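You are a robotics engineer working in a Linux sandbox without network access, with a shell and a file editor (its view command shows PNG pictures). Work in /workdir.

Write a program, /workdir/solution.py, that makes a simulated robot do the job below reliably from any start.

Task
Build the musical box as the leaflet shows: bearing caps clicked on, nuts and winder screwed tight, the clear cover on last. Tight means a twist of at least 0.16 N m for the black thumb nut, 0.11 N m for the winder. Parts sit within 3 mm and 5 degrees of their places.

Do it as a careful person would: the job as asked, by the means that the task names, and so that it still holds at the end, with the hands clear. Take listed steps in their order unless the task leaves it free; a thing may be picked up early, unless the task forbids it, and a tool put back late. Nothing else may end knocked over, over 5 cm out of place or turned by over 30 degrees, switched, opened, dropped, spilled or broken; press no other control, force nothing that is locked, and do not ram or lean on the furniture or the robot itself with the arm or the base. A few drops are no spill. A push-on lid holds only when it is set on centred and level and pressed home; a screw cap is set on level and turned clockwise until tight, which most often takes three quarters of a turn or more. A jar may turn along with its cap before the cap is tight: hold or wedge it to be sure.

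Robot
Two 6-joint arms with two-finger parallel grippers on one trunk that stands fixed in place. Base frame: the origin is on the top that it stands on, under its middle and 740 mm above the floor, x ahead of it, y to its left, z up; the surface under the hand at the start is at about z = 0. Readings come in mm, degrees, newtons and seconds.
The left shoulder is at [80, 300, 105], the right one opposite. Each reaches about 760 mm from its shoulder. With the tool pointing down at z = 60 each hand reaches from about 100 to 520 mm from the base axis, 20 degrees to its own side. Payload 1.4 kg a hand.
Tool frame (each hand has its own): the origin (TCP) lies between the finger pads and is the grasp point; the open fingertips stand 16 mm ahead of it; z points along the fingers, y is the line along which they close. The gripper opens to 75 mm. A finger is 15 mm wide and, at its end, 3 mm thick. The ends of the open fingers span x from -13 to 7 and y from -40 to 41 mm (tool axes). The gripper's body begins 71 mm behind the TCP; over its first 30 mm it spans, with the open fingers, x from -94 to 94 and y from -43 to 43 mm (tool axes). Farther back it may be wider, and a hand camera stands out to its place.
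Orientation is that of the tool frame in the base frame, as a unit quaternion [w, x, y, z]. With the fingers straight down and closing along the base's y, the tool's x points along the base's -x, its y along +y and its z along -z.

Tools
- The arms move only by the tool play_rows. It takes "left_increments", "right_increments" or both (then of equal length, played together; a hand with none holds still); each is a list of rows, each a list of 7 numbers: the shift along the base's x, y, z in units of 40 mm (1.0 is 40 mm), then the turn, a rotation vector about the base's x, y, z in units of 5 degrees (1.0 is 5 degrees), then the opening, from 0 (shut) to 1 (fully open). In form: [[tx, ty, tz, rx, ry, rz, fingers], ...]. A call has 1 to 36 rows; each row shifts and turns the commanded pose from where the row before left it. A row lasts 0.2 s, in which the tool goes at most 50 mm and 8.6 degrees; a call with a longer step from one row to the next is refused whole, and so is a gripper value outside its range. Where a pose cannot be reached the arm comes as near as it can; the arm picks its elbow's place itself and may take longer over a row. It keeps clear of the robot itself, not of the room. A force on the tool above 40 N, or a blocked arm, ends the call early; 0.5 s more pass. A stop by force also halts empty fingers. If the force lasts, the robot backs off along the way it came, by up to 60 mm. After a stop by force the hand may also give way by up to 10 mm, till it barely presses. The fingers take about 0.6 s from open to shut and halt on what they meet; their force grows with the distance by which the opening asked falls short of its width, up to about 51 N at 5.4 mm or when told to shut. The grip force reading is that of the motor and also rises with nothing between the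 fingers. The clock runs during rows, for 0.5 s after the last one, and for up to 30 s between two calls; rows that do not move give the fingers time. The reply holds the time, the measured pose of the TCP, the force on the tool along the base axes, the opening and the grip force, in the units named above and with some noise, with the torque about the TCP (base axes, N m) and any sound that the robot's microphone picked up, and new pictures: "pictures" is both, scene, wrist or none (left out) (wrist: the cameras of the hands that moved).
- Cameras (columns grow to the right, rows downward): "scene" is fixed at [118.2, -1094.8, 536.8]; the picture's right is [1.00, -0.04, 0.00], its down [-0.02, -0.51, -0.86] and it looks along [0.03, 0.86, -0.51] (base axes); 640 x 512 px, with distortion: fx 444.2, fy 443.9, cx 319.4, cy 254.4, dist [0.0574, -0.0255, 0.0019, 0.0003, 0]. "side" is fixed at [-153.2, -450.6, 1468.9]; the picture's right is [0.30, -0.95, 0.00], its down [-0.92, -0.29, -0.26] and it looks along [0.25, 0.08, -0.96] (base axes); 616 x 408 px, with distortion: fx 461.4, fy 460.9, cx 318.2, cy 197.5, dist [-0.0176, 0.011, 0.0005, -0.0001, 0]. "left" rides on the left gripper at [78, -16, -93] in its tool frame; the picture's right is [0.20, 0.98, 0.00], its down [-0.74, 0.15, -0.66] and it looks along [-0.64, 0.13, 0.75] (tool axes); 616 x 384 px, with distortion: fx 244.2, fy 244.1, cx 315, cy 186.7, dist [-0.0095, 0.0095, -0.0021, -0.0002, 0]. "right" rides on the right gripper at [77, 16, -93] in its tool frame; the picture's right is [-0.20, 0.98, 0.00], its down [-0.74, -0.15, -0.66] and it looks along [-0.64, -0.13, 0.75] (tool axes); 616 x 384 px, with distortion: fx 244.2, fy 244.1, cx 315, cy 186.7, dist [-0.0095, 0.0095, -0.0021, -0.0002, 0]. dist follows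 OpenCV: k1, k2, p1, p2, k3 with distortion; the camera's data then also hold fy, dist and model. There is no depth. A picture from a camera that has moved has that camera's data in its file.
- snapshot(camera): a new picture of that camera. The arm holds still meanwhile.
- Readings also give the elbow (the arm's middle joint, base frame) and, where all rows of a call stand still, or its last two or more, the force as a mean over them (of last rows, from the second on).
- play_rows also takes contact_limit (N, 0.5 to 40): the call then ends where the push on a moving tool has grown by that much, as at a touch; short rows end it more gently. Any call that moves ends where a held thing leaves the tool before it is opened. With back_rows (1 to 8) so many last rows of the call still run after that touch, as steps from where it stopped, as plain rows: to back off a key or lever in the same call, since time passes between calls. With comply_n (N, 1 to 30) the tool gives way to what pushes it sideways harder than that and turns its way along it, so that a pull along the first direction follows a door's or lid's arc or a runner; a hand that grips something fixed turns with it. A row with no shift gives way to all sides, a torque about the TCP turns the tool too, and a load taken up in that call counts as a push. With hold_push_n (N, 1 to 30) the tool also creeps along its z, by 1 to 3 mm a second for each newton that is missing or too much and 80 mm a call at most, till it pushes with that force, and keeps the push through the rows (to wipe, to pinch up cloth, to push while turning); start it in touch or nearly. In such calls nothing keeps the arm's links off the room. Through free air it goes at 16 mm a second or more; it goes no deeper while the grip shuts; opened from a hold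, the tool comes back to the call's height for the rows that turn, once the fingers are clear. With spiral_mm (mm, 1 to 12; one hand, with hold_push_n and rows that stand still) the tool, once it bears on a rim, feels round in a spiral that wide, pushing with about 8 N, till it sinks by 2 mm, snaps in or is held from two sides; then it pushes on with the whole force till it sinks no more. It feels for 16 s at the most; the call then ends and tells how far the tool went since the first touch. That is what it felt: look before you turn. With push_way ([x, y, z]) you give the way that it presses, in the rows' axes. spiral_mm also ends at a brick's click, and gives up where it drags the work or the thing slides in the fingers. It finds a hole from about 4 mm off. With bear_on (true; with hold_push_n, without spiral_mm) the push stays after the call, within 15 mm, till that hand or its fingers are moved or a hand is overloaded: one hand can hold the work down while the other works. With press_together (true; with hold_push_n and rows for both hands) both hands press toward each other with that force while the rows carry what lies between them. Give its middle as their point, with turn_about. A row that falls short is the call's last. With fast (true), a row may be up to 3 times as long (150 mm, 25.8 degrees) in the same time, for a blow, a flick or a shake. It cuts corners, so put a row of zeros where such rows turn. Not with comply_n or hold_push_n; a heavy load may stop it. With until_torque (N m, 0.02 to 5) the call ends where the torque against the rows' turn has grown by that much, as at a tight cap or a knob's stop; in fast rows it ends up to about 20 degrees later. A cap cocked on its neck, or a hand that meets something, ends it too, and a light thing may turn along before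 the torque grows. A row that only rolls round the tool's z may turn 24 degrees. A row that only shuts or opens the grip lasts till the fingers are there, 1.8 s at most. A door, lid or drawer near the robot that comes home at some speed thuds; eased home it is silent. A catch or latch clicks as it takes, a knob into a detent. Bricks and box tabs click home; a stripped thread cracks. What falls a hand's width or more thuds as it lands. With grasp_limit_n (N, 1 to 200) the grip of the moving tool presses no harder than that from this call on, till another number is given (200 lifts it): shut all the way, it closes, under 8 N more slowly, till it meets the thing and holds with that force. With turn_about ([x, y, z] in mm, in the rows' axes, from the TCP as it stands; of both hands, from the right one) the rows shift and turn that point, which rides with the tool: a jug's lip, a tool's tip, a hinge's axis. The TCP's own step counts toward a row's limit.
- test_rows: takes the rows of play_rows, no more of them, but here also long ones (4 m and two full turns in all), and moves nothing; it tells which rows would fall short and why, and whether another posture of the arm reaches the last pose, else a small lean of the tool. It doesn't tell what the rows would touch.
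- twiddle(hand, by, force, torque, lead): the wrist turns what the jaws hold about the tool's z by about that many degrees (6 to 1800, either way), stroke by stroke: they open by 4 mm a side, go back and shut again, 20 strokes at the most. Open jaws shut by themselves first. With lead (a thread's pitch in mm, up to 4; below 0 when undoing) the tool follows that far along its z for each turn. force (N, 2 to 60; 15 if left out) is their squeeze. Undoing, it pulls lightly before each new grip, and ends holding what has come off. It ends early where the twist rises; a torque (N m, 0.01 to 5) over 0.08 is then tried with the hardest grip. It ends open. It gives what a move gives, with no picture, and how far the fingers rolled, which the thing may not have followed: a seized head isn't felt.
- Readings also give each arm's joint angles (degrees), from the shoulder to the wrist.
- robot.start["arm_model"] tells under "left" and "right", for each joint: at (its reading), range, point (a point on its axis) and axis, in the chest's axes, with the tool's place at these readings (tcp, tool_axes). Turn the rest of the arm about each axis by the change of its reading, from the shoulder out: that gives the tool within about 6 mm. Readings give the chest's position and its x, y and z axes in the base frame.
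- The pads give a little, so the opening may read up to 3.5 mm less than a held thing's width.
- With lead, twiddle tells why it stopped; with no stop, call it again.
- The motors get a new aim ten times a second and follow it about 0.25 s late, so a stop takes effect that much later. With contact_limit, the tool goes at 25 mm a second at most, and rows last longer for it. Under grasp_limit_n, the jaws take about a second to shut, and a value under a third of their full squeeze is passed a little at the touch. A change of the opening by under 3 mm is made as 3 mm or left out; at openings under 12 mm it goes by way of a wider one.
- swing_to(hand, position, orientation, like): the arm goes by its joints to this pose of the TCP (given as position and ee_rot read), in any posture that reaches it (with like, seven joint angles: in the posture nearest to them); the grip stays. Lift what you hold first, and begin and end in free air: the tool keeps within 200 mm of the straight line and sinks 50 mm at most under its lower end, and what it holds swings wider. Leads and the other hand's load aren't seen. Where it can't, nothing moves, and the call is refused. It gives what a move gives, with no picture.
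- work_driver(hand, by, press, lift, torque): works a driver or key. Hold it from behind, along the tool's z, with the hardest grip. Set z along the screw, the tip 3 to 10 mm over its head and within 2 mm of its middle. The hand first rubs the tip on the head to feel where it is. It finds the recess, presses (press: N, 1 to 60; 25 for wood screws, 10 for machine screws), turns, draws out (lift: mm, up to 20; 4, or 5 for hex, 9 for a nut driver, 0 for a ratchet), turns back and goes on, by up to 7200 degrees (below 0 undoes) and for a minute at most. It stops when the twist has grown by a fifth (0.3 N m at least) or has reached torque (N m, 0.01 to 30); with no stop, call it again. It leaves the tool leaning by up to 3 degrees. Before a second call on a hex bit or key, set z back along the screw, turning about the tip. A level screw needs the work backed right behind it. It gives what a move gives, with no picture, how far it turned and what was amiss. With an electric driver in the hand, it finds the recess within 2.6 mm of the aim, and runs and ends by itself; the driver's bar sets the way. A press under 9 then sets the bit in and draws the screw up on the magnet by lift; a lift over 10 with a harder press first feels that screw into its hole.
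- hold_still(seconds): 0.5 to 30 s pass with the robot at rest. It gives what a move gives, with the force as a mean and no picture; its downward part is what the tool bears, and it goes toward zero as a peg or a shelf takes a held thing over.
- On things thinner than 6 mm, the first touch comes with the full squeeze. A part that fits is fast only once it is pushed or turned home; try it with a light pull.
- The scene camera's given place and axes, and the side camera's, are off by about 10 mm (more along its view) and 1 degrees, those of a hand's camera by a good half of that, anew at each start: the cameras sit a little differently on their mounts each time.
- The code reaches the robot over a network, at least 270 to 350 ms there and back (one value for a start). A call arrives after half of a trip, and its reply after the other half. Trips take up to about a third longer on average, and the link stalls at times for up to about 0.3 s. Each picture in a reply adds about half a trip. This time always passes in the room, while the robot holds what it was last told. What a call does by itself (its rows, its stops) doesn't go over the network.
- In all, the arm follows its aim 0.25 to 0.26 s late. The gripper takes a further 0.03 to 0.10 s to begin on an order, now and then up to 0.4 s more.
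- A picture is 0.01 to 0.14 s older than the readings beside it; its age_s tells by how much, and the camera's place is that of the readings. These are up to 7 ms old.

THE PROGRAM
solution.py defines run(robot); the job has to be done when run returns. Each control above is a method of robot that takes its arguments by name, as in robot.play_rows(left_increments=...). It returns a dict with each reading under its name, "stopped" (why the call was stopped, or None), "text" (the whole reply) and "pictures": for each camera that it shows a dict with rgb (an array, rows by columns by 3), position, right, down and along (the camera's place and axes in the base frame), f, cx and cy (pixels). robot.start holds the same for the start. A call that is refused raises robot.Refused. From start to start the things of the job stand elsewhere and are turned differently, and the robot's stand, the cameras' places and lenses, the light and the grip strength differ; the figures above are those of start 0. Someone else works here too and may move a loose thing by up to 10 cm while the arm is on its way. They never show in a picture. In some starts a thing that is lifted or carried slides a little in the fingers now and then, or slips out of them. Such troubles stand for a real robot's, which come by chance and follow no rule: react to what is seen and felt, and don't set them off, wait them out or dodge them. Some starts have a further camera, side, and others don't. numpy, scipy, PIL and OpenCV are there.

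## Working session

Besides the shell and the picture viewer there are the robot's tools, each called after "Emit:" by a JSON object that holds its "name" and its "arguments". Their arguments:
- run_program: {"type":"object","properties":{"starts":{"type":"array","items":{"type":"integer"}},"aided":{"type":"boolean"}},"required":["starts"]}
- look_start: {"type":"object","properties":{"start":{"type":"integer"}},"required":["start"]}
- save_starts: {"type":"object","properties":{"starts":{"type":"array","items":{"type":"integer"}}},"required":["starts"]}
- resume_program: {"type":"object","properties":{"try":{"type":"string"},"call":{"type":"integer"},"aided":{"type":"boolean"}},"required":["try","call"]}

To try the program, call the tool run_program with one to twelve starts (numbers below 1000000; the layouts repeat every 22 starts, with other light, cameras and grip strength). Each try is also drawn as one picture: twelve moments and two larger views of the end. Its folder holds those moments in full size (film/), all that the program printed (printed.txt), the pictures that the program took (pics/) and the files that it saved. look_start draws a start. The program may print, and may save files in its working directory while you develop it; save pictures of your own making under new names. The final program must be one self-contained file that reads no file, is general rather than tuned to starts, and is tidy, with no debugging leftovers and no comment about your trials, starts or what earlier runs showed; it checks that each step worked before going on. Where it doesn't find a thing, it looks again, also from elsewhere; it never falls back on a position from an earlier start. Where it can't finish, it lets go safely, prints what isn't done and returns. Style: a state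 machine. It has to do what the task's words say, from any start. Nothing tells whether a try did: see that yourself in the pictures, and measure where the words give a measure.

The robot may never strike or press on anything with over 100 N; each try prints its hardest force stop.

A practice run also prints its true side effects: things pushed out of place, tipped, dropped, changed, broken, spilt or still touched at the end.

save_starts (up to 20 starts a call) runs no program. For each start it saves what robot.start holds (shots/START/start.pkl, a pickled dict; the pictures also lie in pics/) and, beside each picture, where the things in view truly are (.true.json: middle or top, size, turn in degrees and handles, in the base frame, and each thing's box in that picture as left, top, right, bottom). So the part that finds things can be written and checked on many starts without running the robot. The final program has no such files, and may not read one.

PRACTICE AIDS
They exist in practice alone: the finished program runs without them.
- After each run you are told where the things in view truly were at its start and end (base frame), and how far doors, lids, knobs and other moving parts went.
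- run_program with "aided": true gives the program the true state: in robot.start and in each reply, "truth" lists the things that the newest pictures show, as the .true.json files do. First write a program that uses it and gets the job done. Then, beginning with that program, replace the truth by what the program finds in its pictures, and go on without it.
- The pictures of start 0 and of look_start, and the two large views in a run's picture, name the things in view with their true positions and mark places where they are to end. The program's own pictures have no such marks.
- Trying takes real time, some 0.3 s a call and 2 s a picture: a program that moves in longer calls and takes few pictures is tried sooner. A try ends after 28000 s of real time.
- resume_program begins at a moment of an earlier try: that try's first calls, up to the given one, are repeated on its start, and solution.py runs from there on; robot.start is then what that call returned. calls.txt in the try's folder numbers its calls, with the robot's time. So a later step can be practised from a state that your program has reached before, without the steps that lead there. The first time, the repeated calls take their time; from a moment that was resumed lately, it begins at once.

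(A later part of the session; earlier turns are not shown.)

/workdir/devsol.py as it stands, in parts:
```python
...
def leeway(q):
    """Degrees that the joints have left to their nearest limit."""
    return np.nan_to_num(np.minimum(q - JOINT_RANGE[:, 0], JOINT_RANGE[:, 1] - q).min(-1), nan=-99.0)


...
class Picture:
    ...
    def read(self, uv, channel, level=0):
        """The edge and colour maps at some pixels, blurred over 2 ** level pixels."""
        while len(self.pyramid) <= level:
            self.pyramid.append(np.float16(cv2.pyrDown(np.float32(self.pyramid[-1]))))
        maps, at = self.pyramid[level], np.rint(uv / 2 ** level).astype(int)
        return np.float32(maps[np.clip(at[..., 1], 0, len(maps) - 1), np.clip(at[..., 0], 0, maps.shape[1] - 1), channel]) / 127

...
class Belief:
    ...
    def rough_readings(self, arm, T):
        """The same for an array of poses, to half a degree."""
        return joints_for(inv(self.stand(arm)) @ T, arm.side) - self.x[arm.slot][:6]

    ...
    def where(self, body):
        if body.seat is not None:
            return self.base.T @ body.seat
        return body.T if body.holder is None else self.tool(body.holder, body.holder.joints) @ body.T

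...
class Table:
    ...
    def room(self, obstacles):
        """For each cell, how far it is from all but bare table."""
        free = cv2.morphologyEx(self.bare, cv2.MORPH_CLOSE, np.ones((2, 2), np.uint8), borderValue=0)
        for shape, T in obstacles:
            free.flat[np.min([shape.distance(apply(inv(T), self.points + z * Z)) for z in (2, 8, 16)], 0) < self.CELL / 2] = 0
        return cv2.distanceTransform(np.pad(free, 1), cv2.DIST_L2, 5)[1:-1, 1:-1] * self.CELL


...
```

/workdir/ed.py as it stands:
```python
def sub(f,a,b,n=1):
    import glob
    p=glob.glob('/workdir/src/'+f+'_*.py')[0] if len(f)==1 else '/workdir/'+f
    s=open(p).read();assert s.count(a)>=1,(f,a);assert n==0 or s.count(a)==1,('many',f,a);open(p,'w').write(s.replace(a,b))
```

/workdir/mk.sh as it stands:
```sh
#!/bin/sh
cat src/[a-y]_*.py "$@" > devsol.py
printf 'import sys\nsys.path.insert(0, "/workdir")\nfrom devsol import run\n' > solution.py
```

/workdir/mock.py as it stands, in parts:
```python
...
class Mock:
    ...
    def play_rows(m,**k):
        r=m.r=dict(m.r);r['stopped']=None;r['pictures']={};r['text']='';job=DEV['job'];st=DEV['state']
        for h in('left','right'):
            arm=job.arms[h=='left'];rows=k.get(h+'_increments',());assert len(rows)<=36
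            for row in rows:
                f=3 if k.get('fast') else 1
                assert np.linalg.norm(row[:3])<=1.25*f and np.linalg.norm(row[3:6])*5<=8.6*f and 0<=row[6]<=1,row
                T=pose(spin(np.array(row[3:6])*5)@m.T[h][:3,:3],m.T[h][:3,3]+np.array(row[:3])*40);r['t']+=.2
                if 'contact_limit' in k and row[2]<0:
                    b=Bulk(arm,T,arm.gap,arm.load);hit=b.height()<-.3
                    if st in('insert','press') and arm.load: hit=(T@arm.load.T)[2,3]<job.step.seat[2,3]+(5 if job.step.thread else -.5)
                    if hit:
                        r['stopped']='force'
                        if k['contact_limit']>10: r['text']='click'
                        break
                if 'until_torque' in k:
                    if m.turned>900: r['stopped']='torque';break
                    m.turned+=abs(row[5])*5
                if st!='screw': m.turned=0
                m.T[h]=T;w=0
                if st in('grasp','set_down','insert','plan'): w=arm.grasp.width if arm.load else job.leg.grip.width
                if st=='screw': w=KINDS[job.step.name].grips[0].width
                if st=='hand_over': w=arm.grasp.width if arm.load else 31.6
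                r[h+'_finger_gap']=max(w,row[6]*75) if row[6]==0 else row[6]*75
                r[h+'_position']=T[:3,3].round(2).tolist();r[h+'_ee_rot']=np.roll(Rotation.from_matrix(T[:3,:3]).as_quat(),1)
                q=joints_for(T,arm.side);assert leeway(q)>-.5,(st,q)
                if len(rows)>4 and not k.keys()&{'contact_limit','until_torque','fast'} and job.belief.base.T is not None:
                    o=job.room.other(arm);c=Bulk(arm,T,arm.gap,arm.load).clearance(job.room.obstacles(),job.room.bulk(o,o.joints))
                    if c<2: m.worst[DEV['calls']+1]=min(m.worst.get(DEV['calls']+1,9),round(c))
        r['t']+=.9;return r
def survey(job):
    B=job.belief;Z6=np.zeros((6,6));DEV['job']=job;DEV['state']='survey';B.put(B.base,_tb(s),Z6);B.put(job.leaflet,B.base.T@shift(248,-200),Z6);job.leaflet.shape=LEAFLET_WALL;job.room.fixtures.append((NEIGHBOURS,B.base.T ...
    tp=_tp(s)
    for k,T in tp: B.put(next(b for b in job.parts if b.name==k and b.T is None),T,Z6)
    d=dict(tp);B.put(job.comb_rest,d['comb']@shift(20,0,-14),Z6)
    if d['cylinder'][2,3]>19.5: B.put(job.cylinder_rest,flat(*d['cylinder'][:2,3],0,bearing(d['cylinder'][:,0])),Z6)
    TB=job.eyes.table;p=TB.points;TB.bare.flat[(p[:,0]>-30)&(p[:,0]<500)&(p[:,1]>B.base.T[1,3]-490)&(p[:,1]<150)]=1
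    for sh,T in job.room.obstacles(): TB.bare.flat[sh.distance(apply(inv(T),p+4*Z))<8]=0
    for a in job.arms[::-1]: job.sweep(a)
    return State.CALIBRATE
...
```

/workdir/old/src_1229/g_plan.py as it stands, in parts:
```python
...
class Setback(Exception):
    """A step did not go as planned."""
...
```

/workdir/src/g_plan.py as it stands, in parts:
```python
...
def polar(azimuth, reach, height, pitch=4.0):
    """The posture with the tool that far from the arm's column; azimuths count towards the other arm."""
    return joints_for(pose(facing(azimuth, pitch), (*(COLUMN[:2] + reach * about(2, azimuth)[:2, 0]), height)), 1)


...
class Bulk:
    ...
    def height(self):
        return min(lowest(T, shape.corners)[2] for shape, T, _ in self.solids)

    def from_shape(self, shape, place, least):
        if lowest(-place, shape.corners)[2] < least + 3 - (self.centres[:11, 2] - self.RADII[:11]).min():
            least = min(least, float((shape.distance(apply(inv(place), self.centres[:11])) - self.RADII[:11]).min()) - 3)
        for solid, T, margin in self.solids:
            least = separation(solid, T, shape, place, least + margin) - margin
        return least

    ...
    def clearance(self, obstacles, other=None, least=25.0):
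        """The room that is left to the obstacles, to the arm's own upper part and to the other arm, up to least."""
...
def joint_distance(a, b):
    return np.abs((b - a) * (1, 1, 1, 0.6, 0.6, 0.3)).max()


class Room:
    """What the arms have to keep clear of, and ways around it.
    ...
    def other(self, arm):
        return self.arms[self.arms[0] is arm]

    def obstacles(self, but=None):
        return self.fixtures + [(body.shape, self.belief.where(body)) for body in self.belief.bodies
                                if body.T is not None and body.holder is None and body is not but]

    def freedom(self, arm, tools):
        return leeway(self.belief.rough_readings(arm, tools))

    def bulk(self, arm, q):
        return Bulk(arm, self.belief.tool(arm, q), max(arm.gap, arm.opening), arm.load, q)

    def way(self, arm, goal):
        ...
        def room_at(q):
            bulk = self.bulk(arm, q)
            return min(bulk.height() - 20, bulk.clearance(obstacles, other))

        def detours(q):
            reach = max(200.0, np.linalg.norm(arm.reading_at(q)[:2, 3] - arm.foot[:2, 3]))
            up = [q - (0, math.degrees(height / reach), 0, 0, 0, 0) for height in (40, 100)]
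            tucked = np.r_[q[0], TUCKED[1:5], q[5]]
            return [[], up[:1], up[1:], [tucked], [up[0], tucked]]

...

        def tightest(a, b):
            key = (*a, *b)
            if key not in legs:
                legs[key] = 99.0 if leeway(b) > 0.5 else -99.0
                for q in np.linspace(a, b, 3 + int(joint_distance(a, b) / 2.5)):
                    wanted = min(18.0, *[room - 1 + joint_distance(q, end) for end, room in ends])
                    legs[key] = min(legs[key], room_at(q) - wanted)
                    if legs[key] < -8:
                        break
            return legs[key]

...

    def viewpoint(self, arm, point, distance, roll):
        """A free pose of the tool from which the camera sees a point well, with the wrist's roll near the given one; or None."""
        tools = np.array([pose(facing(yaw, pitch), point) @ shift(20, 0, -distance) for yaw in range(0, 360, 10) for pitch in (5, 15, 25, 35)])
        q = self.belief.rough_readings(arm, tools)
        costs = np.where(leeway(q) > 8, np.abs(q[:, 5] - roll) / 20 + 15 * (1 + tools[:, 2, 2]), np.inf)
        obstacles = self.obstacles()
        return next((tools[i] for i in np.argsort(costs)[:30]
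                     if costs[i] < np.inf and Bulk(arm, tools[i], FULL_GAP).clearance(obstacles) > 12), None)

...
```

```bash
cd /workdir && python3 - <<'E'
from ed import sub
s=open('src/g_plan.py').read()
a=s.index('        def tightest(a, b):');b=s.index('    def viewpoint(')
s=s[:a]+'''        def ease(a, b):
            """1 if there is plenty of room all the way from a to b, below 0 if there is too little."""
            key = (*a, *b)
            if key not in legs:
                legs[key] = 1.0 if leeway(b) > 0.5 else -1.0
                for q in np.linspace(a, b, 3 + int(joint_distance(a, b) / 2.5)):
                    if legs[key] >= 0:
                        needed, wanted = (min(most, *[room - less + rise * joint_distance(q, end) for end, room in ends])
                                          for most, less, rise in ((5, 5, 0.4), (18, 1, 1)))
                        legs[key] = min(legs[key], (room_at(q) - needed) / (wanted - needed))
            return legs[key]

        legs, ends = {}, [(q, room_at(q)) for q in (arm.joints, goal)]
        outs, backs, random = detours(arm.joints), detours(goal), np.random.default_rng(0)
        ways = sorted(([arm.joints, *out, *back[::-1], goal] for out in outs for back in backs), key=length)
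        for _ in range(40):
            via = polar((arm.joints[0] + goal[0]) / 2 + random.uniform(-40, 40), random.uniform(200, 340), random.uniform(150, 260), 20)
            ways.append([arm.joints, *outs[random.integers(3)], np.r_[via[:5], random.uniform(-100, 100)], *backs[random.integers(3)], goal])
        rated = []
        for corners in ways:
            rated.append(1.0)
            for a, b in zip(corners, corners[1:]):
                rated[-1] = min(rated[-1], ease(a, b)) if rated[-1] >= 0 else rated[-1]
            if max(rated) >= (1 if len(rated) < 25 else 0.7):
                break
        if max(rated) < 0:
            raise Setback("no free way for the arm")
        return ways[int(np.argmax(rated))][1:]

'''+s[b:]
open('src/g_plan.py','w').write(s)
sub('mock.py',"if st in('grasp','set_down','insert','plan'):","if st in('grasp','set_down','insert','plan','recover'):")
sub('mock.py',"def survey(job):","""_way=Room.way
def way(self,arm,goal):
    try: return _way(self,arm,goal)
    except Setback:
        o=self.other(arm)
        for q in(arm.joints,goal):
            b=self.bulk(arm,q);print('  q',q,'h %.0f'%b.height(),'self %.0f'%b.clearance([]),'other %.0f'%b.clearance([],self.bulk(o,o.joints)),[(i,round(c)) for i,x in enumerate(self.obstacles()) for c in[b.from_shape(*x,25)] if c<20])
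        raise
Room.way=way
def survey(job):""")
E
./mk.sh devhook.py; (timeout 570 python3 mock.py 21 12 > /tmp/m1.txt 2>&1 & timeout 570 python3 mock.py 10 7 > /tmp/m2.txt 2>&1; wait); grep -v "is built" /tmp/m1.txt /tmp/m2.txt | cut -c1-250
```

```text
/tmp/m1.txt:  q [ 85.5   20.9  105.26  15.66 113.79  27.16] h 30 self 25 other 25 [(0, 12)]
/tmp/m1.txt:  q [126.6    1.67 139.96  57.65 123.4  -57.57] h 20 self 25 other 25 []
/tmp/m1.txt:setback at call 76 set_down cap no free way for the arm
/tmp/m1.txt:21 calls 279 t 678 cpu 54 tight {}
/tmp/m1.txt:12 calls 313 t 750 cpu 55 tight {233: -3}
/tmp/m2.txt:setback at call 33 plan cap no hand can take it there
/tmp/m2.txt:10 calls 278 t 686 cpu 43 tight {}
/tmp/m2.txt:7 calls 288 t 750 cpu 69 tight {}
```

```bash
cd /workdir && python3 - <<'E'
from ed import sub
sub('g','''            free = np.minimum(room.freedom(arm, low), room.freedom(arm, high) + 2)
            costs[usable] = np.where(free > 6, 30 / np.maximum(free, 1) + 6 * (1 + low[:, 2, 2]), np.inf)
''','''            q = room.belief.rough_readings(arm, low)
            free, behind_pole = np.minimum(leeway(q), room.freedom(arm, high) + 2), np.maximum(0, q[:, 0] - 95)
            costs[usable] = np.where(free > 6, 30 / np.maximum(free, 1) + 6 * (1 + low[:, 2, 2]) + behind_pole / 4, np.inf)
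''')
E
./mk.sh devhook.py; timeout 200 python3 mock.py 21; echo '{"subsets":{"0":[0,1,2],"5":[7,8],"8":[3,4,5],"19":[9,10,11],"1":[0,1],"2":[7,8]}}' > dev.json
```

```text
The musical box is built.
21 calls 278 t 663 cpu 42 tight {}
```

Emit:
{"name": "run_program", "arguments": {"starts": [0,5,8,19,1,2]}}

```text
start 0: the program ran to its end; ended at 270 s after 80 calls; force stops 1, the hardest at 44 N; side effects: none; picture: runs/015_start0/film.png
truly, at the start (base frame, mm): pinned cylinder middle [12.0, -473.0, 15.0], turned -144.0 degrees; steel comb middle [375.0, -400.0, 17.0], turned -90.0 degrees; copper clamp bar middle [436.0, -400.0, 16.0], turned -90.0 degrees; spring barrel middle [143.0, -504.0, 11.0], turned 92.0 degrees; governor wheel middle [359.0, -519.0, 9.0], turned 63.0 degrees; air brake middle [383.0, -308.0, 12.0], turned -179.0 degrees; clear cover middle [442.0, -123.0, 50.0], turned -89.0 degrees; bearing cap middle [300.0, -350.0, 5.0], turned -164.0 degrees; bearing cap middle [303.0, -402.0, 5.0], turned 122.0 degrees; black thumb nut middle [74.0, -601.0, 7.0], turned 31.0 degrees; black thumb nut middle [477.0, -471.0, 7.0], turned 171.0 degrees; winder middle [391.0, -599.0, 6.0], turned -48.0 degrees; front strip middle [403.0, 310.0, 12.0], turned -90.0 degrees; fall board middle [447.0, 310.0, 15.0], turned -90.0 degrees; black piano key middle [358.0, 285.0, 15.0], turned -180.0 degrees; black piano key middle [316.0, 285.0, 15.0], turned -180.0 degrees
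truly, at the end (base frame, mm): pinned cylinder middle [297.0, -163.0, 58.0], turned -90.0 degrees; steel comb middle [375.0, -400.0, 17.0], turned -90.0 degrees; copper clamp bar middle [436.0, -400.0, 16.0], turned -90.0 degrees; spring barrel middle [143.0, -504.0, 11.0], turned 92.0 degrees; governor wheel middle [359.0, -519.0, 9.0], turned 63.0 degrees; air brake middle [383.0, -308.0, 12.0], turned -179.0 degrees; clear cover middle [442.0, -123.0, 50.0], turned -89.0 degrees; bearing cap middle [300.0, -350.0, 5.0], turned -164.0 degrees; bearing cap middle [297.0, -99.0, 64.0], turned 90.0 degrees; black thumb nut middle [74.0, -601.0, 7.0], turned 31.0 degrees; black thumb nut middle [477.0, -471.0, 7.0], turned 171.0 degrees; winder middle [391.0, -599.0, 6.0], turned -48.0 degrees; cylinder rest middle [220.0, -400.0, 7.0], turned -90.0 degrees; black piano key middle [190.0, 285.0, 15.0], turned -180.0 degrees; black piano key middle [232.0, 285.0, 15.0], turned -180.0 degrees; black piano key middle [274.0, 285.0, 15.0], turned -180.0 degrees
setback at call 39 grasp cap it is not where it was
setback at call 78 press cap no hand can press it down
setback at call 79 press cap no hand can press it down
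setback at call 79 press cap no hand can press it down
setback at call 79 press cap no hand can press it down
setback at call 79 press cap no hand can press it down
setback at call 79 press cap no hand can press it down
setback at call 79 press cap no hand can press it down
setback at call 79 press cap no hand can press it down
setback at call 79 press cap no hand can press it down
setback at call 79 press cap no hand can press it down
Not done: cap, cap. Stopped at the cap: no hand can press it down.

start 5: the program ran to its end; ended at 421 s after 132 calls; force stops 0; side effects: none; picture: runs/015_start5/film.png
truly, at the start (base frame, mm): pinned cylinder middle [314.0, -432.0, 15.0], turned 78.0 degrees; steel comb middle [429.0, -350.0, 17.0], turned -100.0 degrees; copper clamp bar middle [489.0, -360.0, 16.0], turned -100.0 degrees; spring barrel middle [165.0, -612.0, 11.0], turned -5.0 degrees; governor wheel middle [235.0, -501.0, 9.0], turned 169.0 degrees; air brake middle [452.0, -470.0, 12.0], turned 126.0 degrees; clear cover middle [448.0, -160.0, 50.0], turned -90.0 degrees; bearing cap middle [428.0, -550.0, 5.0], turned -15.0 degrees; bearing cap middle [152.0, -508.0, 5.0], turned 146.0 degrees; black thumb nut middle [355.0, -600.0, 7.0], turned 82.0 degrees; black thumb nut middle [302.0, -620.0, 7.0], turned 134.0 degrees; winder middle [141.0, -392.0, 6.0], turned 173.0 degrees; front strip middle [403.0, 310.0, 12.0], turned -90.0 degrees; fall board middle [447.0, 310.0, 15.0], turned -90.0 degrees; black piano key middle [358.0, 285.0, 15.0], turned -180.0 degrees; black piano key middle [316.0, 285.0, 15.0], turned -180.0 degrees
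truly, at the end (base frame, mm): pinned cylinder middle [314.0, -432.0, 15.0], turned 78.0 degrees; steel comb middle [429.0, -350.0, 17.0], turned -100.0 degrees; copper clamp bar middle [489.0, -360.0, 16.0], turned -100.0 degrees; spring barrel middle [252.0, -69.0, 45.0], turned -97.0 degrees; governor wheel middle [235.0, -501.0, 9.0], turned 169.0 degrees; air brake middle [452.0, -470.0, 12.0], turned 126.0 degrees; clear cover middle [448.0, -160.0, 50.0], turned -90.0 degrees; bearing cap middle [428.0, -550.0, 5.0], turned -15.0 degrees; bearing cap middle [152.0, -508.0, 5.0], turned 146.0 degrees; black thumb nut middle [355.0, -600.0, 7.0], turned 82.0 degrees; black thumb nut middle [302.0, -620.0, 7.0], turned 134.0 degrees; winder middle [252.0, -69.0, 71.0], turned -40.0 degrees; cylinder rest middle [220.0, -400.0, 7.0], turned -90.0 degrees; black piano key middle [190.0, 285.0, 15.0], turned -180.0 degrees; black piano key middle [232.0, 285.0, 15.0], turned -180.0 degrees; black piano key middle [274.0, 285.0, 15.0], turned -180.0 degrees
setback at call 36 insert barrel it does not go in
setback at call 42 insert barrel it does not go in
setback at call 48 insert barrel it does not go in
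setback at call 56 insert barrel it does not go in
setback at call 61 insert barrel it does not go in
setback at call 69 insert barrel it does not go in
The musical box is built.

start 8: the program ran to its end; ended at 350 s after 97 calls; force stops 0; side effects: none; picture: runs/015_start8/film.png
truly, at the start (base frame, mm): pinned cylinder middle [108.0, -475.0, 15.0], turned 173.0 degrees; steel comb middle [374.0, -404.0, 17.0], turned -90.0 degrees; copper clamp bar middle [435.0, -404.0, 16.0], turned -90.0 degrees; spring barrel middle [112.0, -553.0, 11.0], turned -48.0 degrees; governor wheel middle [295.0, -411.0, 9.0], turned 112.0 degrees; air brake middle [392.0, -613.0, 12.0], turned -142.0 degrees; clear cover middle [440.0, -137.0, 50.0], turned -91.0 degrees; bearing cap middle [262.0, -550.0, 5.0], turned -60.0 degrees; bearing cap middle [482.0, -478.0, 5.0], turned 33.0 degrees; black thumb nut middle [300.0, -349.0, 7.0], turned -74.0 degrees; black thumb nut middle [219.0, -493.0, 7.0], turned 96.0 degrees; winder middle [453.0, -304.0, 6.0], turned -56.0 degrees; front strip middle [403.0, 310.0, 12.0], turned -90.0 degrees; fall board middle [447.0, 310.0, 15.0], turned -90.0 degrees; black piano key middle [358.0, 285.0, 15.0], turned -180.0 degrees; black piano key middle [316.0, 285.0, 15.0], turned -180.0 degrees
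truly, at the end (base frame, mm): pinned cylinder middle [108.0, -475.0, 15.0], turned 173.0 degrees; steel comb middle [253.0, -165.0, 56.0], turned -90.0 degrees; copper clamp bar middle [238.0, -166.0, 62.0], turned 90.0 degrees; spring barrel middle [112.0, -553.0, 11.0], turned -48.0 degrees; governor wheel middle [295.0, -411.0, 9.0], turned 112.0 degrees; air brake middle [392.0, -613.0, 12.0], turned -142.0 degrees; clear cover middle [440.0, -137.0, 50.0], turned -91.0 degrees; bearing cap middle [262.0, -550.0, 5.0], turned -60.0 degrees; bearing cap middle [482.0, -478.0, 5.0], turned 33.0 degrees; black thumb nut middle [300.0, -349.0, 7.0], turned -74.0 degrees; black thumb nut middle [239.0, -133.0, 70.0], turned -31.0 degrees; winder middle [453.0, -304.0, 6.0], turned -56.0 degrees; cylinder rest middle [220.0, -400.0, 7.0], turned -90.0 degrees; black piano key middle [190.0, 285.0, 15.0], turned -180.0 degrees; black piano key middle [232.0, 285.0, 15.0], turned -180.0 degrees; comb rest middle [394.0, -404.0, 7.0], turned -90.0 degrees
setback at call 51 grasp nut it is not where it was
The musical box is built.

start 19: the program ran to its end; ended at 216 s after 68 calls; force stops 0; side effects: none; picture: runs/015_start19/film.png
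truly, at the start (base frame, mm): pinned cylinder middle [367.0, -617.0, 15.0], turned -12.0 degrees; steel comb middle [374.0, -382.0, 17.0], turned -91.0 degrees; copper clamp bar middle [435.0, -383.0, 16.0], turned -91.0 degrees; spring barrel middle [233.0, -527.0, 11.0], turned 177.0 degrees; governor wheel middle [131.0, -382.0, 9.0], turned -153.0 degrees; air brake middle [447.0, -476.0, 12.0], turned -67.0 degrees; clear cover middle [441.0, -185.0, 50.0], turned -88.0 degrees; bearing cap middle [392.0, -479.0, 5.0], turned 153.0 degrees; bearing cap middle [288.0, -521.0, 5.0], turned 178.0 degrees; black thumb nut middle [167.0, -589.0, 7.0], turned 115.0 degrees; black thumb nut middle [165.0, -234.0, 7.0], turned 7.0 degrees; winder middle [289.0, -357.0, 6.0], turned 38.0 degrees; front strip middle [403.0, 310.0, 12.0], turned -90.0 degrees; fall board middle [447.0, 310.0, 15.0], turned -90.0 degrees; black piano key middle [358.0, 285.0, 15.0], turned -180.0 degrees; black piano key middle [316.0, 285.0, 15.0], turned -180.0 degrees
truly, at the end (base frame, mm): pinned cylinder middle [367.0, -617.0, 15.0], turned -12.0 degrees; steel comb middle [374.0, -382.0, 17.0], turned -91.0 degrees; copper clamp bar middle [435.0, -383.0, 16.0], turned -91.0 degrees; spring barrel middle [233.0, -527.0, 11.0], turned 177.0 degrees; governor wheel middle [297.0, -252.0, 43.0], turned 103.0 degrees; air brake middle [252.0, -252.0, 49.0], turned 90.0 degrees; clear cover middle [276.0, -160.0, 74.0], turned -90.0 degrees; bearing cap middle [392.0, -479.0, 5.0], turned 153.0 degrees; bearing cap middle [288.0, -521.0, 5.0], turned 178.0 degrees; black thumb nut middle [167.0, -589.0, 7.0], turned 115.0 degrees; black thumb nut middle [165.0, -234.0, 7.0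], turned 7.0 degrees; winder middle [289.0, -357.0, 6.0], turned 38.0 degrees; cylinder rest middle [220.0, -400.0, 7.0], turned -90.0 degrees; black piano key middle [232.0, 285.0, 15.0], turned -180.0 degrees; black piano key middle [274.0, 285.0, 15.0], turned -180.0 degrees; comb rest middle [394.0, -383.0, 7.0], turned -91.0 degrees
setback at call 36 grasp wheel the arm was stopped on its way
setback at call 37 grasp wheel the arm fell short
setback at call 38 grasp wheel the arm fell short
setback at call 39 grasp wheel the arm fell short
The musical box is built.

start 1: the program ran to its end; ended at 269 s after 82 calls; force stops 1, the hardest at 43 N; side effects: none; picture: runs/015_start1/film.png
truly, at the start (base frame, mm): pinned cylinder middle [106.0, -73.0, 20.0], turned -73.0 degrees; steel comb middle [293.0, -117.0, 17.0], turned -95.0 degrees; copper clamp bar middle [353.0, -122.0, 16.0], turned -95.0 degrees; spring barrel middle [132.0, -248.0, 11.0], turned -88.0 degrees; governor wheel middle [429.0, -227.0, 9.0], turned -57.0 degrees; air brake middle [452.0, -37.0, 12.0], turned 20.0 degrees; clear cover middle [448.0, 140.0, 50.0], turned -90.0 degrees; bearing cap middle [329.0, -250.0, 5.0], turned 62.0 degrees; bearing cap middle [308.0, -30.0, 5.0], turned -81.0 degrees; black thumb nut middle [307.0, -203.0, 7.0], turned -46.0 degrees; black thumb nut middle [25.0, -142.0, 7.0], turned 6.0 degrees; winder middle [226.0, -223.0, 6.0], turned -151.0 degrees; key block middle [412.0, 438.0, 29.0], turned -90.0 degrees; key block middle [255.0, 438.0, 29.0], turned -90.0 degrees; musical box base middle [275.0, 140.0, 37.0], turned -90.0 degrees; comb rest middle [313.0, -118.0, 7.0], turned -95.0 degrees
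truly, at the end (base frame, mm): pinned cylinder middle [297.0, 137.0, 58.0], turned -90.0 degrees; steel comb middle [293.0, -117.0, 17.0], turned -95.0 degrees; copper clamp bar middle [353.0, -122.0, 16.0], turned -95.0 degrees; spring barrel middle [132.0, -248.0, 11.0], turned -88.0 degrees; governor wheel middle [429.0, -227.0, 9.0], turned -57.0 degrees; air brake middle [452.0, -37.0, 12.0], turned 20.0 degrees; clear cover middle [448.0, 140.0, 50.0], turned -90.0 degrees; bearing cap middle [297.0, 201.0, 64.0], turned 90.0 degrees; bearing cap middle [308.0, -30.0, 5.0], turned -81.0 degrees; black thumb nut middle [307.0, -203.0, 7.0], turned -46.0 degrees; black thumb nut middle [25.0, -142.0, 7.0], turned 6.0 degrees; winder middle [226.0, -223.0, 6.0], turned -151.0 degrees; key block middle [255.0, 438.0, 29.0], turned -90.0 degrees; key block middle [412.0, 438.0, 29.0], turned -90.0 degrees; front strip middle [403.0, 610.0, 12.0], turned -90.0 degrees; fall board middle [447.0, 610.0, 15.0], turned -90.0 degrees
setback at call 36 grasp cap it is not where it was
setback at call 80 press cap no hand can press it down
setback at call 81 press cap no hand can press it down
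setback at call 81 press cap no hand can press it down
setback at call 81 press cap no hand can press it down
setback at call 81 press cap no hand can press it down
setback at call 81 press cap no hand can press it down
setback at call 81 press cap no hand can press it down
setback at call 81 press cap no hand can press it down
setback at call 81 press cap no hand can press it down
setback at call 81 press cap no hand can press it down
Not done: cap. Stopped at the cap: no hand can press it down.

start 2: the program ran to its end; ended at 303 s after 86 calls; force stops 0; side effects: none; picture: runs/015_start2/film.png
truly, at the start (base frame, mm): pinned cylinder middle [219.0, -239.0, 20.0], turned -80.0 degrees; steel comb middle [298.0, -180.0, 17.0], turned -87.0 degrees; copper clamp bar middle [359.0, -177.0, 16.0], turned -87.0 degrees; spring barrel middle [193.0, -391.0, 11.0], turned 109.0 degrees; governor wheel middle [151.0, -307.0, 9.0], turned 44.0 degrees; air brake middle [432.0, -316.0, 12.0], turned -121.0 degrees; clear cover middle [441.0, 49.0, 50.0], turned -88.0 degrees; bearing cap middle [294.0, -384.0, 5.0], turned -23.0 degrees; bearing cap middle [446.0, -236.0, 5.0], turned -75.0 degrees; black thumb nut middle [329.0, -290.0, 7.0], turned 158.0 degrees; black thumb nut middle [420.0, -181.0, 7.0], turned -65.0 degrees; winder middle [119.0, -125.0, 6.0], turned -134.0 degrees; key block middle [412.0, 338.0, 29.0], turned -90.0 degrees; key block middle [255.0, 338.0, 29.0], turned -90.0 degrees; comb rest middle [318.0, -179.0, 7.0], turned -87.0 degrees; black piano key middle [358.0, 485.0, 15.0], turned -180.0 degrees
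truly, at the end (base frame, mm): pinned cylinder middle [219.0, -239.0, 20.0], turned -80.0 degrees; steel comb middle [298.0, -180.0, 17.0], turned -87.0 degrees; copper clamp bar middle [359.0, -177.0, 16.0], turned -87.0 degrees; spring barrel middle [252.0, 130.0, 45.0], turned 68.0 degrees; governor wheel middle [151.0, -307.0, 9.0], turned 44.0 degrees; air brake middle [432.0, -316.0, 12.0], turned -121.0 degrees; clear cover middle [441.0, 49.0, 50.0], turned -88.0 degrees; bearing cap middle [294.0, -384.0, 5.0], turned -23.0 degrees; bearing cap middle [446.0, -236.0, 5.0], turned -75.0 degrees; black thumb nut middle [329.0, -290.0, 7.0], turned 158.0 degrees; black thumb nut middle [420.0, -181.0, 7.0], turned -65.0 degrees; winder middle [252.0, 131.0, 71.0], turned -41.0 degrees; black piano key middle [190.0, 485.0, 15.0], turned -180.0 degrees; black piano key middle [232.0, 485.0, 15.0], turned -180.0 degrees; black piano key middle [274.0, 485.0, 15.0], turned -180.0 degrees; key block middle [255.0, 338.0, 29.0], turned -90.0 degrees
The musical box is built.
```

```bash
cd /workdir; sed -n '/== NEXT_STEP cylinder/,$p' runs/015_start0/log.txt | cut -c1-250 | head -150
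```

```text
== NEXT_STEP cylinder  [call 22, setbacks 0, cpu 80, rss 254]
== LOCATE cylinder  [call 22, setbacks 0, cpu 80, rss 254]
== PLAN cylinder  [call 22, setbacks 0, cpu 80, rss 254]
   leg right 7 last part at [   1.32 -476.07   15.24] cpu 0.0
== GRASP cylinder  [call 22, setbacks 0, cpu 80, rss 254]
#23 t101 l n19 [-30.2 643.1  37.8   0.4  15.8  85.5]  -> p [175.8, 464.5, 169.9] F [0.2, 0.6, 1.2] M [0.0, -0.03, 0.01] gap 0.0 39.4  
#24 t106 r n15 [-177.2  -27.6 -114.4   12.9  -13.7  -92.9] pictu=wrist -> p [-2.2, -489.6, 56.1] F [0.3, -0.5, 0.0] M [-0.02, 0.02, -0.02] gap 42.5 0.1  
    meas cylinder sup 0.62 share 0.81 surp 1.8 [0.9  0.96 0.84] [ 1.64  0.83  1.53 -0.03  0.61  0.27]
#25 t107 r n2 [ 0.5 -1.3 -6.7 -0.3  0.7  0.4] pictu=wrist -> p [-1.9, -492.3, 49.4] F [0.6, -0.9, 0.7] M [-0.04, -0.02, 0.02] gap 42.5 0.0  
    meas cylinder sup 0.63 share 0.80 surp 3.3 [0.91 0.98 0.86] [ 0.51 -0.64  0.39  0.06  0.03  0.13]
#26 t109 r n2 [ 0.8  1.2 -1.  -0.2  0.3  0. ]  -> p [-0.4, -490.7, 47.8] F [-0.1, 0.2, 0.1] M [0.04, -0.01, 0.04] gap 42.5 0.1  
#27 t111 r n6 [ -1.3  -1.  -20.4   0.    0.1  -0.1] conta=5.0 -> p [-2.3, -492.3, 28.4] F [0.8, 0.0, -0.6] M [0.0, -0.01, 0.01] gap 42.5 0.1  
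#28 t112 r n1 [0. 0. 0. 0. 0. 0.]  -> p [-2.4, -492.2, 28.1] F [-0.2, -0.3, 3.7] M [-0.13, 0.19, 0.01] gap 27.4 50.6  
#29 t114 r n4 [ 0.9  0.8 30.1 -0.  -0.   0. ] pictu=wrist -> p [-3.1, -493.6, 55.9] F [0.2, -1.4, -2.0] M [0.0, -0.07, 0.04] gap 27.4 51.1  
    meas cylinder sup 0.70 share 0.68 surp 2.3 [0.86 0.96 0.84] [-0.12  0.16  2.01 -0.12 -1.56 -0.02]
    wide cylinder sup 0.71 share 0.67 surp 0.8 [] [-0.07  0.14  2.49 -0.24 -1.83 -0.05]
== PLAN cylinder  [call 29, setbacks 0, cpu 82, rss 254]
   leg right * last part at [   0.56 -477.63   45.16] cpu 0.0
== INSERT cylinder  [call 29, setbacks 0, cpu 82, rss 254]
#30 t121 r n17 [305.3 328.2  38.2   2.4  13.8  55. ] pictu=wrist -> p [302.9, -163.6, 94.7] F [-0.9, -0.4, -1.7] M [0.01, -0.02, -0.01] gap 27.0 50.8  
      off [ 0.87  1.88 28.68] tilt 0.2
    meas cylinder sup 0.68 share 0.68 surp 1.2 [0.87 0.14 0.13] [ 0.18 -0.02 -0.3  -0.15 -0.37  0.24]
    wide cylinder sup 0.67 share 0.67 surp 0.4 [] [ 0.17 -0.06 -0.44 -0.53 -0.35  0.31]
    meas base sup 0.66 share 0.31 surp 2.5 [] [-1.41  0.81  1.    0.31 -0.05  0.07]
#31 t123 r n4 [ -2.3  -1.7 -12.8   0.    0.4   0.1] conta=8.0 pictu=wrist -> p [301.0, -165.2, 82.4] F [0.3, 0.4, -0.6] M [-0.01, -0.01, 0.0] gap 27.0 50.9  
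      off [ 0.31  0.15 15.5 ] tilt 0.2
    meas cylinder sup 0.67 share 0.67 surp 0.5 [0.87 0.09 0.07] [ 0.03 -0.02 -0.16 -0.11 -0.    0.08]
    wide cylinder sup 0.66 share 0.66 surp 0.4 [] [ 0.04 -0.11 -0.17 -0.21 -0.06  0.17]
    meas base sup 0.67 share 0.31 surp 2.2 [] [ 0.07 -0.21  0.56  0.15 -0.09 -0.12]
#32 t125 r n2 [-0.4 -0.6 -2.   0.2 -0.   0. ]  -> p [300.5, -166.3, 80.0] F [-0.2, -0.8, -1.5] M [0.04, -0.03, -0.04] gap 27.0 50.8  
      off [-0.15 -0.51 12.61] tilt 0.3
#33 t126 r n2 [ 0.1  0.5  0.4  0.3 -0.1  0. ]  -> p [301.4, -166.4, 80.2] F [-0.3, -0.3, -1.7] M [0.02, -0.01, -0.02] gap 27.0 50.1  
      off [ 0.77 -0.51 12.79] tilt 0.1
#34 t128 r n2 [-0.8  0.6  0.2 -0.   0.   0.1]  -> p [300.5, -166.0, 79.9] F [-0.5, 0.3, -2.1] M [-0.04, -0.02, -0.01] gap 27.0 50.8  
      off [-0.15 -0.14 12.52] tilt 0.1
#35 t130 r n5 [ 0.1  0.2 -7.5 -0.1 -0.1  0. ] conta=6.0 -> p [300.2, -166.0, 72.7] F [-0.6, 0.7, -1.3] M [-0.03, -0.01, 0.02] gap 27.0 51.2  
      off [-0.45 -0.18  5.32] tilt 0.0
#36 t131 r n4 [-0.  -0.  -8.3 -0.   0.  -0. ] conta=6.0 -> p [300.7, -164.7, 67.5] F [-0.3, 0.3, 0.4] M [0.02, 0.01, 0.0] gap 27.0 50.6 STOP row 4 (right hand): the force on the tool changed by as much as was asked; the  
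      off [0.05 1.17 0.11] tilt 0.4
#37 t133 r n2 [0. 0. 0. 0. 0. 0.]  -> p [300.6, -164.7, 67.6] F [-0.1, -0.1, 0.0] M [0.03, -0.01, -0.02] gap 34.2 0.0  
#38 t134 r n3 [ 0.  0. 30.  0. -0.  0.] pictu=wrist -> p [300.8, -164.5, 97.0] F [0.0, 0.2, -0.7] M [0.03, -0.01, 0.01] gap 34.2 0.0  
== VERIFY cylinder  [call 38, setbacks 0, cpu 85, rss 254]
    meas base sup 0.65 share 0.48 surp 2.7 [] [-0.69  0.87  0.48  0.29  0.08  0.07]
    insp cylinder sup 0.65 share 0.70 surp 1.7 [0.85 0.02 0.  ] [ 0.08 -1.2  -1.73  0.05  2.67  0.43]
    SITS True [ 0.88  0.08 -1.92] tilt 2.7
== NEXT_STEP cap  [call 38, setbacks 0, cpu 85, rss 254]
== LOCATE cap  [call 38, setbacks 0, cpu 85, rss 254]
== PLAN cap  [call 38, setbacks 0, cpu 85, rss 254]
   leg right 7 [ 148. -208.    0.] part at [ 300.77 -351.37    4.99] cpu 3.1
== GRASP cap  [call 38, setbacks 0, cpu 89, rss 254]
#39 t143 r n18 [  -8.5 -190.1  -43.6  -43.   -69.3   89.9] pictu=wrist -> p [291.4, -354.4, 54.3] F [0.4, -0.6, 0.1] M [0.02, 0.01, -0.02] gap 41.0 0.0  
    meas cap sup 0.00 share 0.00 surp 0.0 [0.6  0.97 0.91] [ 0.94 -0.09 -3.18  0.2   0.36  0.04]
  FOUND cap [ 300.23 -414.56    4.99] yaw -149 merit 0.28
  find took 2 s
!! SETBACK it is not where it was @ watch < take < grasp
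== RECOVER cap  [call 39, setbacks 1, cpu 91, rss 254]
== LOCATE cap  [call 39, setbacks 1, cpu 91, rss 254]
== PLAN cap  [call 39, setbacks 1, cpu 91, rss 254]
   leg right 5 [150.34 -94.18   5.  ] part at [ 300.23 -414.56    4.99] cpu 6.6
== GRASP cap  [call 39, setbacks 1, cpu 98, rss 254]
#40 t156 r n13 [ 15.3 -51.   -2.7  24.1  26.5 -69. ] pictu=wrist -> p [307.9, -407.2, 50.5] F [0.6, 0.0, 0.2] M [0.01, 0.01, -0.01] gap 41.0 0.1  
    meas cap sup 0.55 share 0.81 surp 1.0 [0.62 1.   0.94] [-0.08  0.57  0.9   0.39  0.66  0.09]
    meas comb rest sup 0.62 share 0.33 surp 1.2 [0.73 0.97 0.94] [ 1.46  0.01  0.08 -0.32 -0.1   0.31]
    meas cylinder rest sup 0.67 share 0.59 surp 1.5 [0.96 0.85 0.69] [-2.62  0.05 -0.39  0.19  0.1   0.35]
    meas cap sup 0.00 share 0.00 surp 0.0 [0. 0. 0.] [ 45.9    0.2  -50.61   0.04   1.21  -0.16]
    meas comb sup 0.76 share 0.68 surp 1.0 [0.92 0.99 0.96] [ 0.62 -0.5  -0.36 -0.12 -0.28 -0.51]
#41 t158 r n3 [ -1.5   2.3 -15.2  -0.   -0.1   0.2] pictu=wrist -> p [305.8, -404.5, 36.2] F [-1.0, -0.3, 0.6] M [-0.01, 0.05, -0.02] gap 41.0 0.1  
    meas cap sup 0.57 share 0.77 surp 1.0 [0.6  1.   0.95] [-0.24  0.02  0.04  0.21  0.01 -0.11]
#42 t161 r n7 [  0.7  -0.5 -23.   -0.2  -0.2   0.2] conta=5.0 pictu=wrist -> p [305.2, -404.2, 19.9] F [-0.3, 0.4, -0.2] M [0.01, 0.01, 0.02] gap 41.0 0.1 STOP row 7 (right hand): the force on the tool changed by as much as was asked; the  
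    feel [ 312.27 -390.7    -0.27] 0
    meas cap sup 0.62 share 0.79 surp 1.7 [0.56 1.   0.88] [ 0.22  0.08 -0.5   0.23  0.17 -0.07]
#43 t162 r n2 [ 1.3 -1.1  1.6 -0.4 -0.5  0.3] conta=5.0 -> p [306.6, -404.9, 21.2] F [-0.4, 0.1, -0.2] M [-0.02, 0.01, 0.03] gap 41.0 0.1  
#44 t164 r n1 [0. 0. 0. 0. 0. 0.]  -> p [307.3, -405.0, 21.2] F [0.6, 0.7, 0.7] M [0.01, 0.02, 0.0] gap 25.9 50.9  
#45 t165 r n3 [-0.   0.4 30.   0.   0.  -0. ] pictu=wrist -> p [307.6, -405.2, 50.8] F [-0.7, 0.4, -0.2] M [-0.03, 0.01, 0.02] gap 25.9 51.0  
    meas cap sup 0.59 share 0.58 surp 1.7 [0.58 1.   1.  ] [ 0.43 -0.13  0.   -2.34 -0.34  0.56]
    wide cap sup 0.59 share 0.60 surp 1.2 [] [ 0.52  0.22  0.6  -2.89 -0.99  1.28]
== PLAN cap  [call 45, setbacks 1, cpu 100, rss 254]
   leg right * [150.34 -94.18   5.  ] part at [ 301.25 -414.9    34.5 ] cpu 4.1
== SET_DOWN cap  [call 45, setbacks 1, cpu 104, rss 254]
#46 t176 r n16 [-169.3  322.1   -6.9    4.6   -3.1   70. ] pictu=wrist -> p [137.8, -82.3, 45.7] F [-0.4, 0.5, 0.0] M [-0.02, 0.01, 0.0] gap 25.9 51.1  
    meas cap sup 0.65 share 0.57 surp 2.7 [0.65 1.   0.82] [-0.26 -1.37 -1.02  1.43  0.42 -0.35]
    wide cap sup 0.65 share 0.56 surp 1.1 [] [-0.21 -2.47 -2.63  2.19  0.65 -0.68]
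#47 t178 r n3 [ -0.   -0.6 -16.5  -0.6   1.2  -0.3]  -> p [137.9, -83.5, 28.7] F [-0.2, 0.2, -0.5] M [0.0, 0.01, -0.02] gap 25.9 51.5  
#48 t179 r n7 [ -0.3   0.7 -11.5  -0.1   0.4  -0.3] conta=4.0 -> p [137.8, -84.1, 24.9] F [-0.6, 0.1, 1.2] M [0.02, 0.0, -0.01] gap 25.9 50.7 STOP row 4 (right hand): the force on the tool changed by as much as was asked; the  
#49 t180 r n2 [0. 0. 0. 0. 0. 0.]  -> p [137.6, -83.7, 24.7] F [-0.9, -0.8, -0.1] M [0.01, 0.05, 0.02] gap 37.1 0.0  
#50 t182 r n4 [ 0.3 -0.4 30.  -0.  -0.   0. ] pictu=wrist -> p [138.4, -84.5, 54.1] F [-0.5, -0.2, -0.2] M [0.06, 0.0, -0.01] gap 37.1 0.1  
    meas cap sup 0.63 share 0.78 surp 1.6 [0.69 1.   0.96] [ 0.    1.5  -0.63 -0.09 -0.5   0.08]
== PLAN cap  [call 50, setbacks 1, cpu 107, rss 254]
   leg left 15 [ 148. -208.    0.] part at [150.77 -95.45   5.06] cpu 2.1
== GRASP cap  [call 50, setbacks 1, cpu 109, rss 254]
#51 t189 r n14 [  36.3 -379.3  115.9    8.8   10.3  -61.1]  -> p [174.2, -462.6, 170.9] F [0.9, -0.6, 0.0] M [0.01, -0.02, -0.01] gap 37.1 0.1  
#52 t198 l n31 [ -39.  -563.9 -120.    44.1   -4.8 -218. ] pictu=wrist -> p [135.9, -98.8, 48.6] F [0.2, 1.5, -0.6] M [-0.01, 0.03, 0.02] gap 40.7 0.0  
    meas cap sup 0.68 share 0.89 surp 1.0 [0.83 1.   0.81] [-1.77  0.88  0.14 -0.29  1.13  0.11]
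#53 t200 l n2 [  0.2   0.4 -14.4   0.2   0.1   1.3] pictu=wrist -> p [136.6, -99.8, 34.6] F [-0.2, 1.1, -0.7] M [0.01, 0.0, 0.01] gap 40.7 0.1  
    meas cap sup 0.71 share 0.89 surp 1.0 [0.83 1.   0.79] [-0.13  0.27  0.1  -0.37 -0.07 -0.03]
#54 t201 l n2 [-0.5  1.4 -1.1 -0.3  0.5  0. ]  -> p [135.8, -97.9, 33.8] F [0.3, -0.5, -1.1] M [0.05, -0.01, -0.02] gap 40.7 0.1  
#55 t203 l n7 [ -0.3  -1.2 -21.5  -0.1   0.2  -0.1] conta=5.0 pictu=wrist -> p [136.5, -98.2, 20.9] F [-0.8, -0.5, 0.7] M [0.03, 0.03, 0.0] gap 40.7 0.1 STOP row 6 (left hand): the force on the tool changed by as much as was asked; the c 
    feel [137.63 -72.44   1.76] 0
    meas cap sup 0.72 share 0.89 surp 1.5 [0.8  1.   0.44] [ 0.33 -0.43 -0.05 -0.41  0.03 -0.19]
#56 t205 l n2 [-0.5 -0.7  1.4  0.1  0.8 -0.3] conta=5.0 -> p [135.3, -99.2, 21.9] F [-0.4, 0.4, -0.4] M [-0.01, -0.02, -0.02] gap 40.7 0.0  
#57 t206 l n1 [0. 0. 0. 0. 0. 0.]  -> p [135.5, -98.9, 21.4] F [0.5, -0.7, -1.1] M [-0.02, 0.01, -0.02] gap 25.9 51.6  
#58 t208 l n3 [ 0.9  1.1 30.   0.  -0.  -0. ] pictu=wrist -> p [136.5, -98.1, 51.2] F [0.3, 0.4, -0.2] M [-0.04, -0.02, -0.01] gap 25.9 50.9  
    meas cap sup 0.72 share 0.60 surp 1.5 [0.69 1.   1.  ] [ 0.29  0.36  0.08  2.78 -0.42 -0.01]
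    wide cap sup 0.73 share 0.58 surp 0.8 [] [ 0.32 -0.06  0.62 -5.48 -1.22 -0.88]
== PLAN cap  [call 58, setbacks 1, cpu 112, rss 254]
   leg left * [ 148. -208.    0.] part at [151.51 -93.74  34.67] cpu 1.2
== SET_DOWN cap  [call 58, setbacks 1, cpu 113, rss 254]
#59 t215 l n20 [   9.5 -104.6    3.8  -78.8   53.3   68.9] pictu=wrist -> p [146.8, -202.2, 57.2] F [0.0, -1.1, -0.8] M [-0.01, 0.0, -0.03] gap 25.9 50.9  
    meas cap sup 0.66 share 0.60 surp 1.4 [0.77 0.71 0.19] [-0.07  0.18  0.3   1.3   0.52  0.15]
    wide cap sup 0.71 share 0.69 surp 1.1 [] [ -0.25  -0.1    0.99 -10.19   1.41   1.58]
#60 t217 l n3 [ -1.2  -1.2 -18.7  -0.6  -0.7  -0.2]  -> p [144.6, -203.0, 38.3] F [-0.1, -0.1, 0.3] M [0.03, 0.01, 0.01] gap 25.9 50.6  
#61 t219 l n7 [  0.7  -0.8 -11.8  -0.3  -0.4  -0. ] conta=4.0 -> p [145.7, -205.2, 32.7] F [0.3, -1.3, 0.4] M [0.0, -0.03, 0.03] gap 25.9 51.2 STOP row 6 (left hand): the force on the tool changed by as much as was asked; the c 
#62 t220 l n2 [0. 0. 0. 0. 0. 0.]  -> p [144.8, -204.1, 31.2] F [0.0, -0.3, -0.2] M [-0.01, 0.01, 0.03] gap 37.1 0.1  
#63 t222 l n3 [ 0.7  1.1 29.9  0.  -0.  -0. ] pictu=wrist -> p [146.6, -202.7, 60.5] F [0.7, -0.2, 0.1] M [0.0, 0.01, -0.01] gap 37.1 0.0  
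    meas cap sup 0.62 share 0.83 surp 1.2 [0.31 0.98 0.87] [-0.07  1.07  0.88 -0.16 -0.3   0.68]
== PLAN cap  [call 63, setbacks 1, cpu 115, rss 254]
   leg right 0 last part at [ 147.92 -209.      0.03] cpu 0.0
== GRASP cap  [call 63, setbacks 1, cpu 115, rss 254]
#64 t228 l n24 [ 28.1 666.5 109.5  -1.1  41.7 125.9]  -> p [174.7, 463.6, 170.9] F [-0.1, 1.1, 0.4] M [0.0, -0.03, 0.03] gap 37.1 0.0  
#65 t234 r n23 [ -29.5  265.4 -117.3  -13.2   -4.5  161.1] pictu=wrist -> p [145.4, -197.8, 53.4] F [-0.1, 0.4, 0.0] M [-0.01, 0.0, -0.01] gap 41.0 0.1  
    meas cap sup 0.58 share 0.75 surp 0.9 [0.66 1.   0.93] [-0.56 -1.29  0.37  0.15 -0.22 -1.73]
#66 t236 r n2 [ -0.8  -0.6 -10.2   0.1  -0.2  -2.1] pictu=wrist -> p [143.8, -197.6, 43.8] F [0.2, 0.6, 0.1] M [0.02, 0.02, -0.01] gap 41.0 0.0  
    meas cap sup 0.54 share 0.81 surp 1.3 [0.63 1.   0.93] [-0.14  0.14  0.02  0.02 -0.39 -0.05]
#67 t238 r n5 [  0.2  -0.5 -19.9   0.2  -0.3  -0.1] conta=5.0 -> p [144.0, -198.3, 24.0] F [-0.6, -0.1, 0.6] M [0.0, 0.0, 0.0] gap 41.0 0.1  
#68 t240 r n1 [0. 0. 0. 0. 0. 0.]  -> p [144.2, -198.2, 23.7] F [-0.1, 0.1, 0.0] M [0.02, -0.02, 0.0] gap 25.9 51.4  
#69 t241 r n4 [ 0.3 -0.4 30.  -0.  -0.  -0. ] pictu=wrist -> p [144.7, -198.7, 52.9] F [0.3, -0.2, 0.0] M [0.03, 0.02, 0.0] gap 25.9 51.1  
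    meas cap sup 0.72 share 0.59 surp 1.4 [0.21 1.   1.  ] [ 0.12 -0.11  0.7   0.61  0.65  0.11]
    wide cap sup 0.71 share 0.70 surp 0.7 [] [-0.04 -0.76  1.8   1.23  0.55  0.26]
== PLAN cap  [call 69, setbacks 1, cpu 117, rss 254]
   leg right * last part at [ 147.77 -210.56   29.58] cpu 0.0
== INSERT cap  [call 69, setbacks 1, cpu 117, rss 254]
#70 t244 r n8 [144.3 108.7  49.7  -0.6  -0.1 -19.2] pictu=wrist -> p [288.2, -90.7, 103.3] F [-0.4, -0.1, -0.3] M [0.0, -0.02, 0.0] gap 25.9 51.5  
      off [-0.54 -0.76 27.97] tilt 0.5
    meas cap sup 0.57 share 0.58 surp 1.8 [0.36 0.92 0.21] [ 0.04  0.2   0.54 -1.7  -0.39  0.14]
    wide cap sup 0.55 share 0.58 surp 1.6 [] [ -0.2   -1.87   1.22 -15.18  -0.18  -0.2 ]
    meas base sup 0.69 share 0.26 surp 1.2 [] [ 0.05 -0.54  0.18 -0.07  0.16  0.15]
#71 t247 r n4 [  1.2  -0.4 -11.    1.8   0.9   0.2] conta=8.0 pictu=wrist -> p [289.6, -90.7, 92.0] F [-0.5, 0.3, 0.5] M [-0.01, 0.03, -0.04] gap 25.9 51.0  
      off [ 0.18  0.38 16.8 ] tilt 0.2
    meas cap sup 0.69 share 0.49 surp 1.8 [0.33 1.   0.  ] [-0.02  0.24 -0.69  2.3  -0.11  0.08]
    wide cap sup 0.69 share 0.49 surp 0.6 [] [ 0.09  1.15 -1.2   4.07 -0.59  0.16]
    meas base sup 0.69 share 0.28 surp 1.5 [] [ 0.04 -0.03  0.32 -0.05  0.19  0.01]
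#72 t249 r n6 [-0.2  0.4 -9.5 -2.2  0.1 -0. ] conta=6.0 -> p [289.3, -89.4, 82.5] F [-1.2, -0.9, -0.1] M [0.02, -0.03, 0.01] gap 25.9 50.8  
      off [-0.14  1.09  6.94] tilt 0.5
#73 t251 r n5 [-0.1  0.1 -9.9  0.   0.   0. ] conta=6.0 -> p [288.9, -89.5, 76.2] F [0.1, -1.5, -1.2] M [0.09, 0.09, -0.09] gap 25.9 50.9 STOP row 5 (right hand): the force on the tool changed by as much as was asked; the  heard: snap
      off [-0.41  0.83  0.69] tilt 0.4
#74 t253 r n11 [ -0.1   0.2 -18.    0.    0.    0. ] conta=14 -> p [289.1, -89.8, 75.9] F [0.7, -0.3, 0.4] M [0.04, 0.14, -0.01] gap 25.9 51.0 STOP row 5 (right hand): the force on the tool changed by as much as was asked; the  
      off [-0.19  0.55  0.38] tilt 0.5
#75 t255 r n13 [ -0.1   0.2 -23.5   0.    0.    0. ] conta=25 -> p [289.2, -90.3, 75.1] F [-1.2, 0.4, 5.4] M [0.11, -0.04, -0.04] gap 25.9 51.0 STOP row 8 (right hand): the force on the tool changed by as much as was asked; the  
      off [ 0.14  0.02 -0.4 ] tilt 0.8
#76 t259 r n16 [ -0.2   0.3 -29.5   0.    0.    0. ] conta=37 -> p [288.9, -90.8, 70.7] F [-0.8, 0.7, 9.7] M [0.13, 0.01, -0.06] gap 25.9 51.1 STOP row 14 (right hand): the force on the tool passed its limit at 44 N (the readin stops so far: 1, the h
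```

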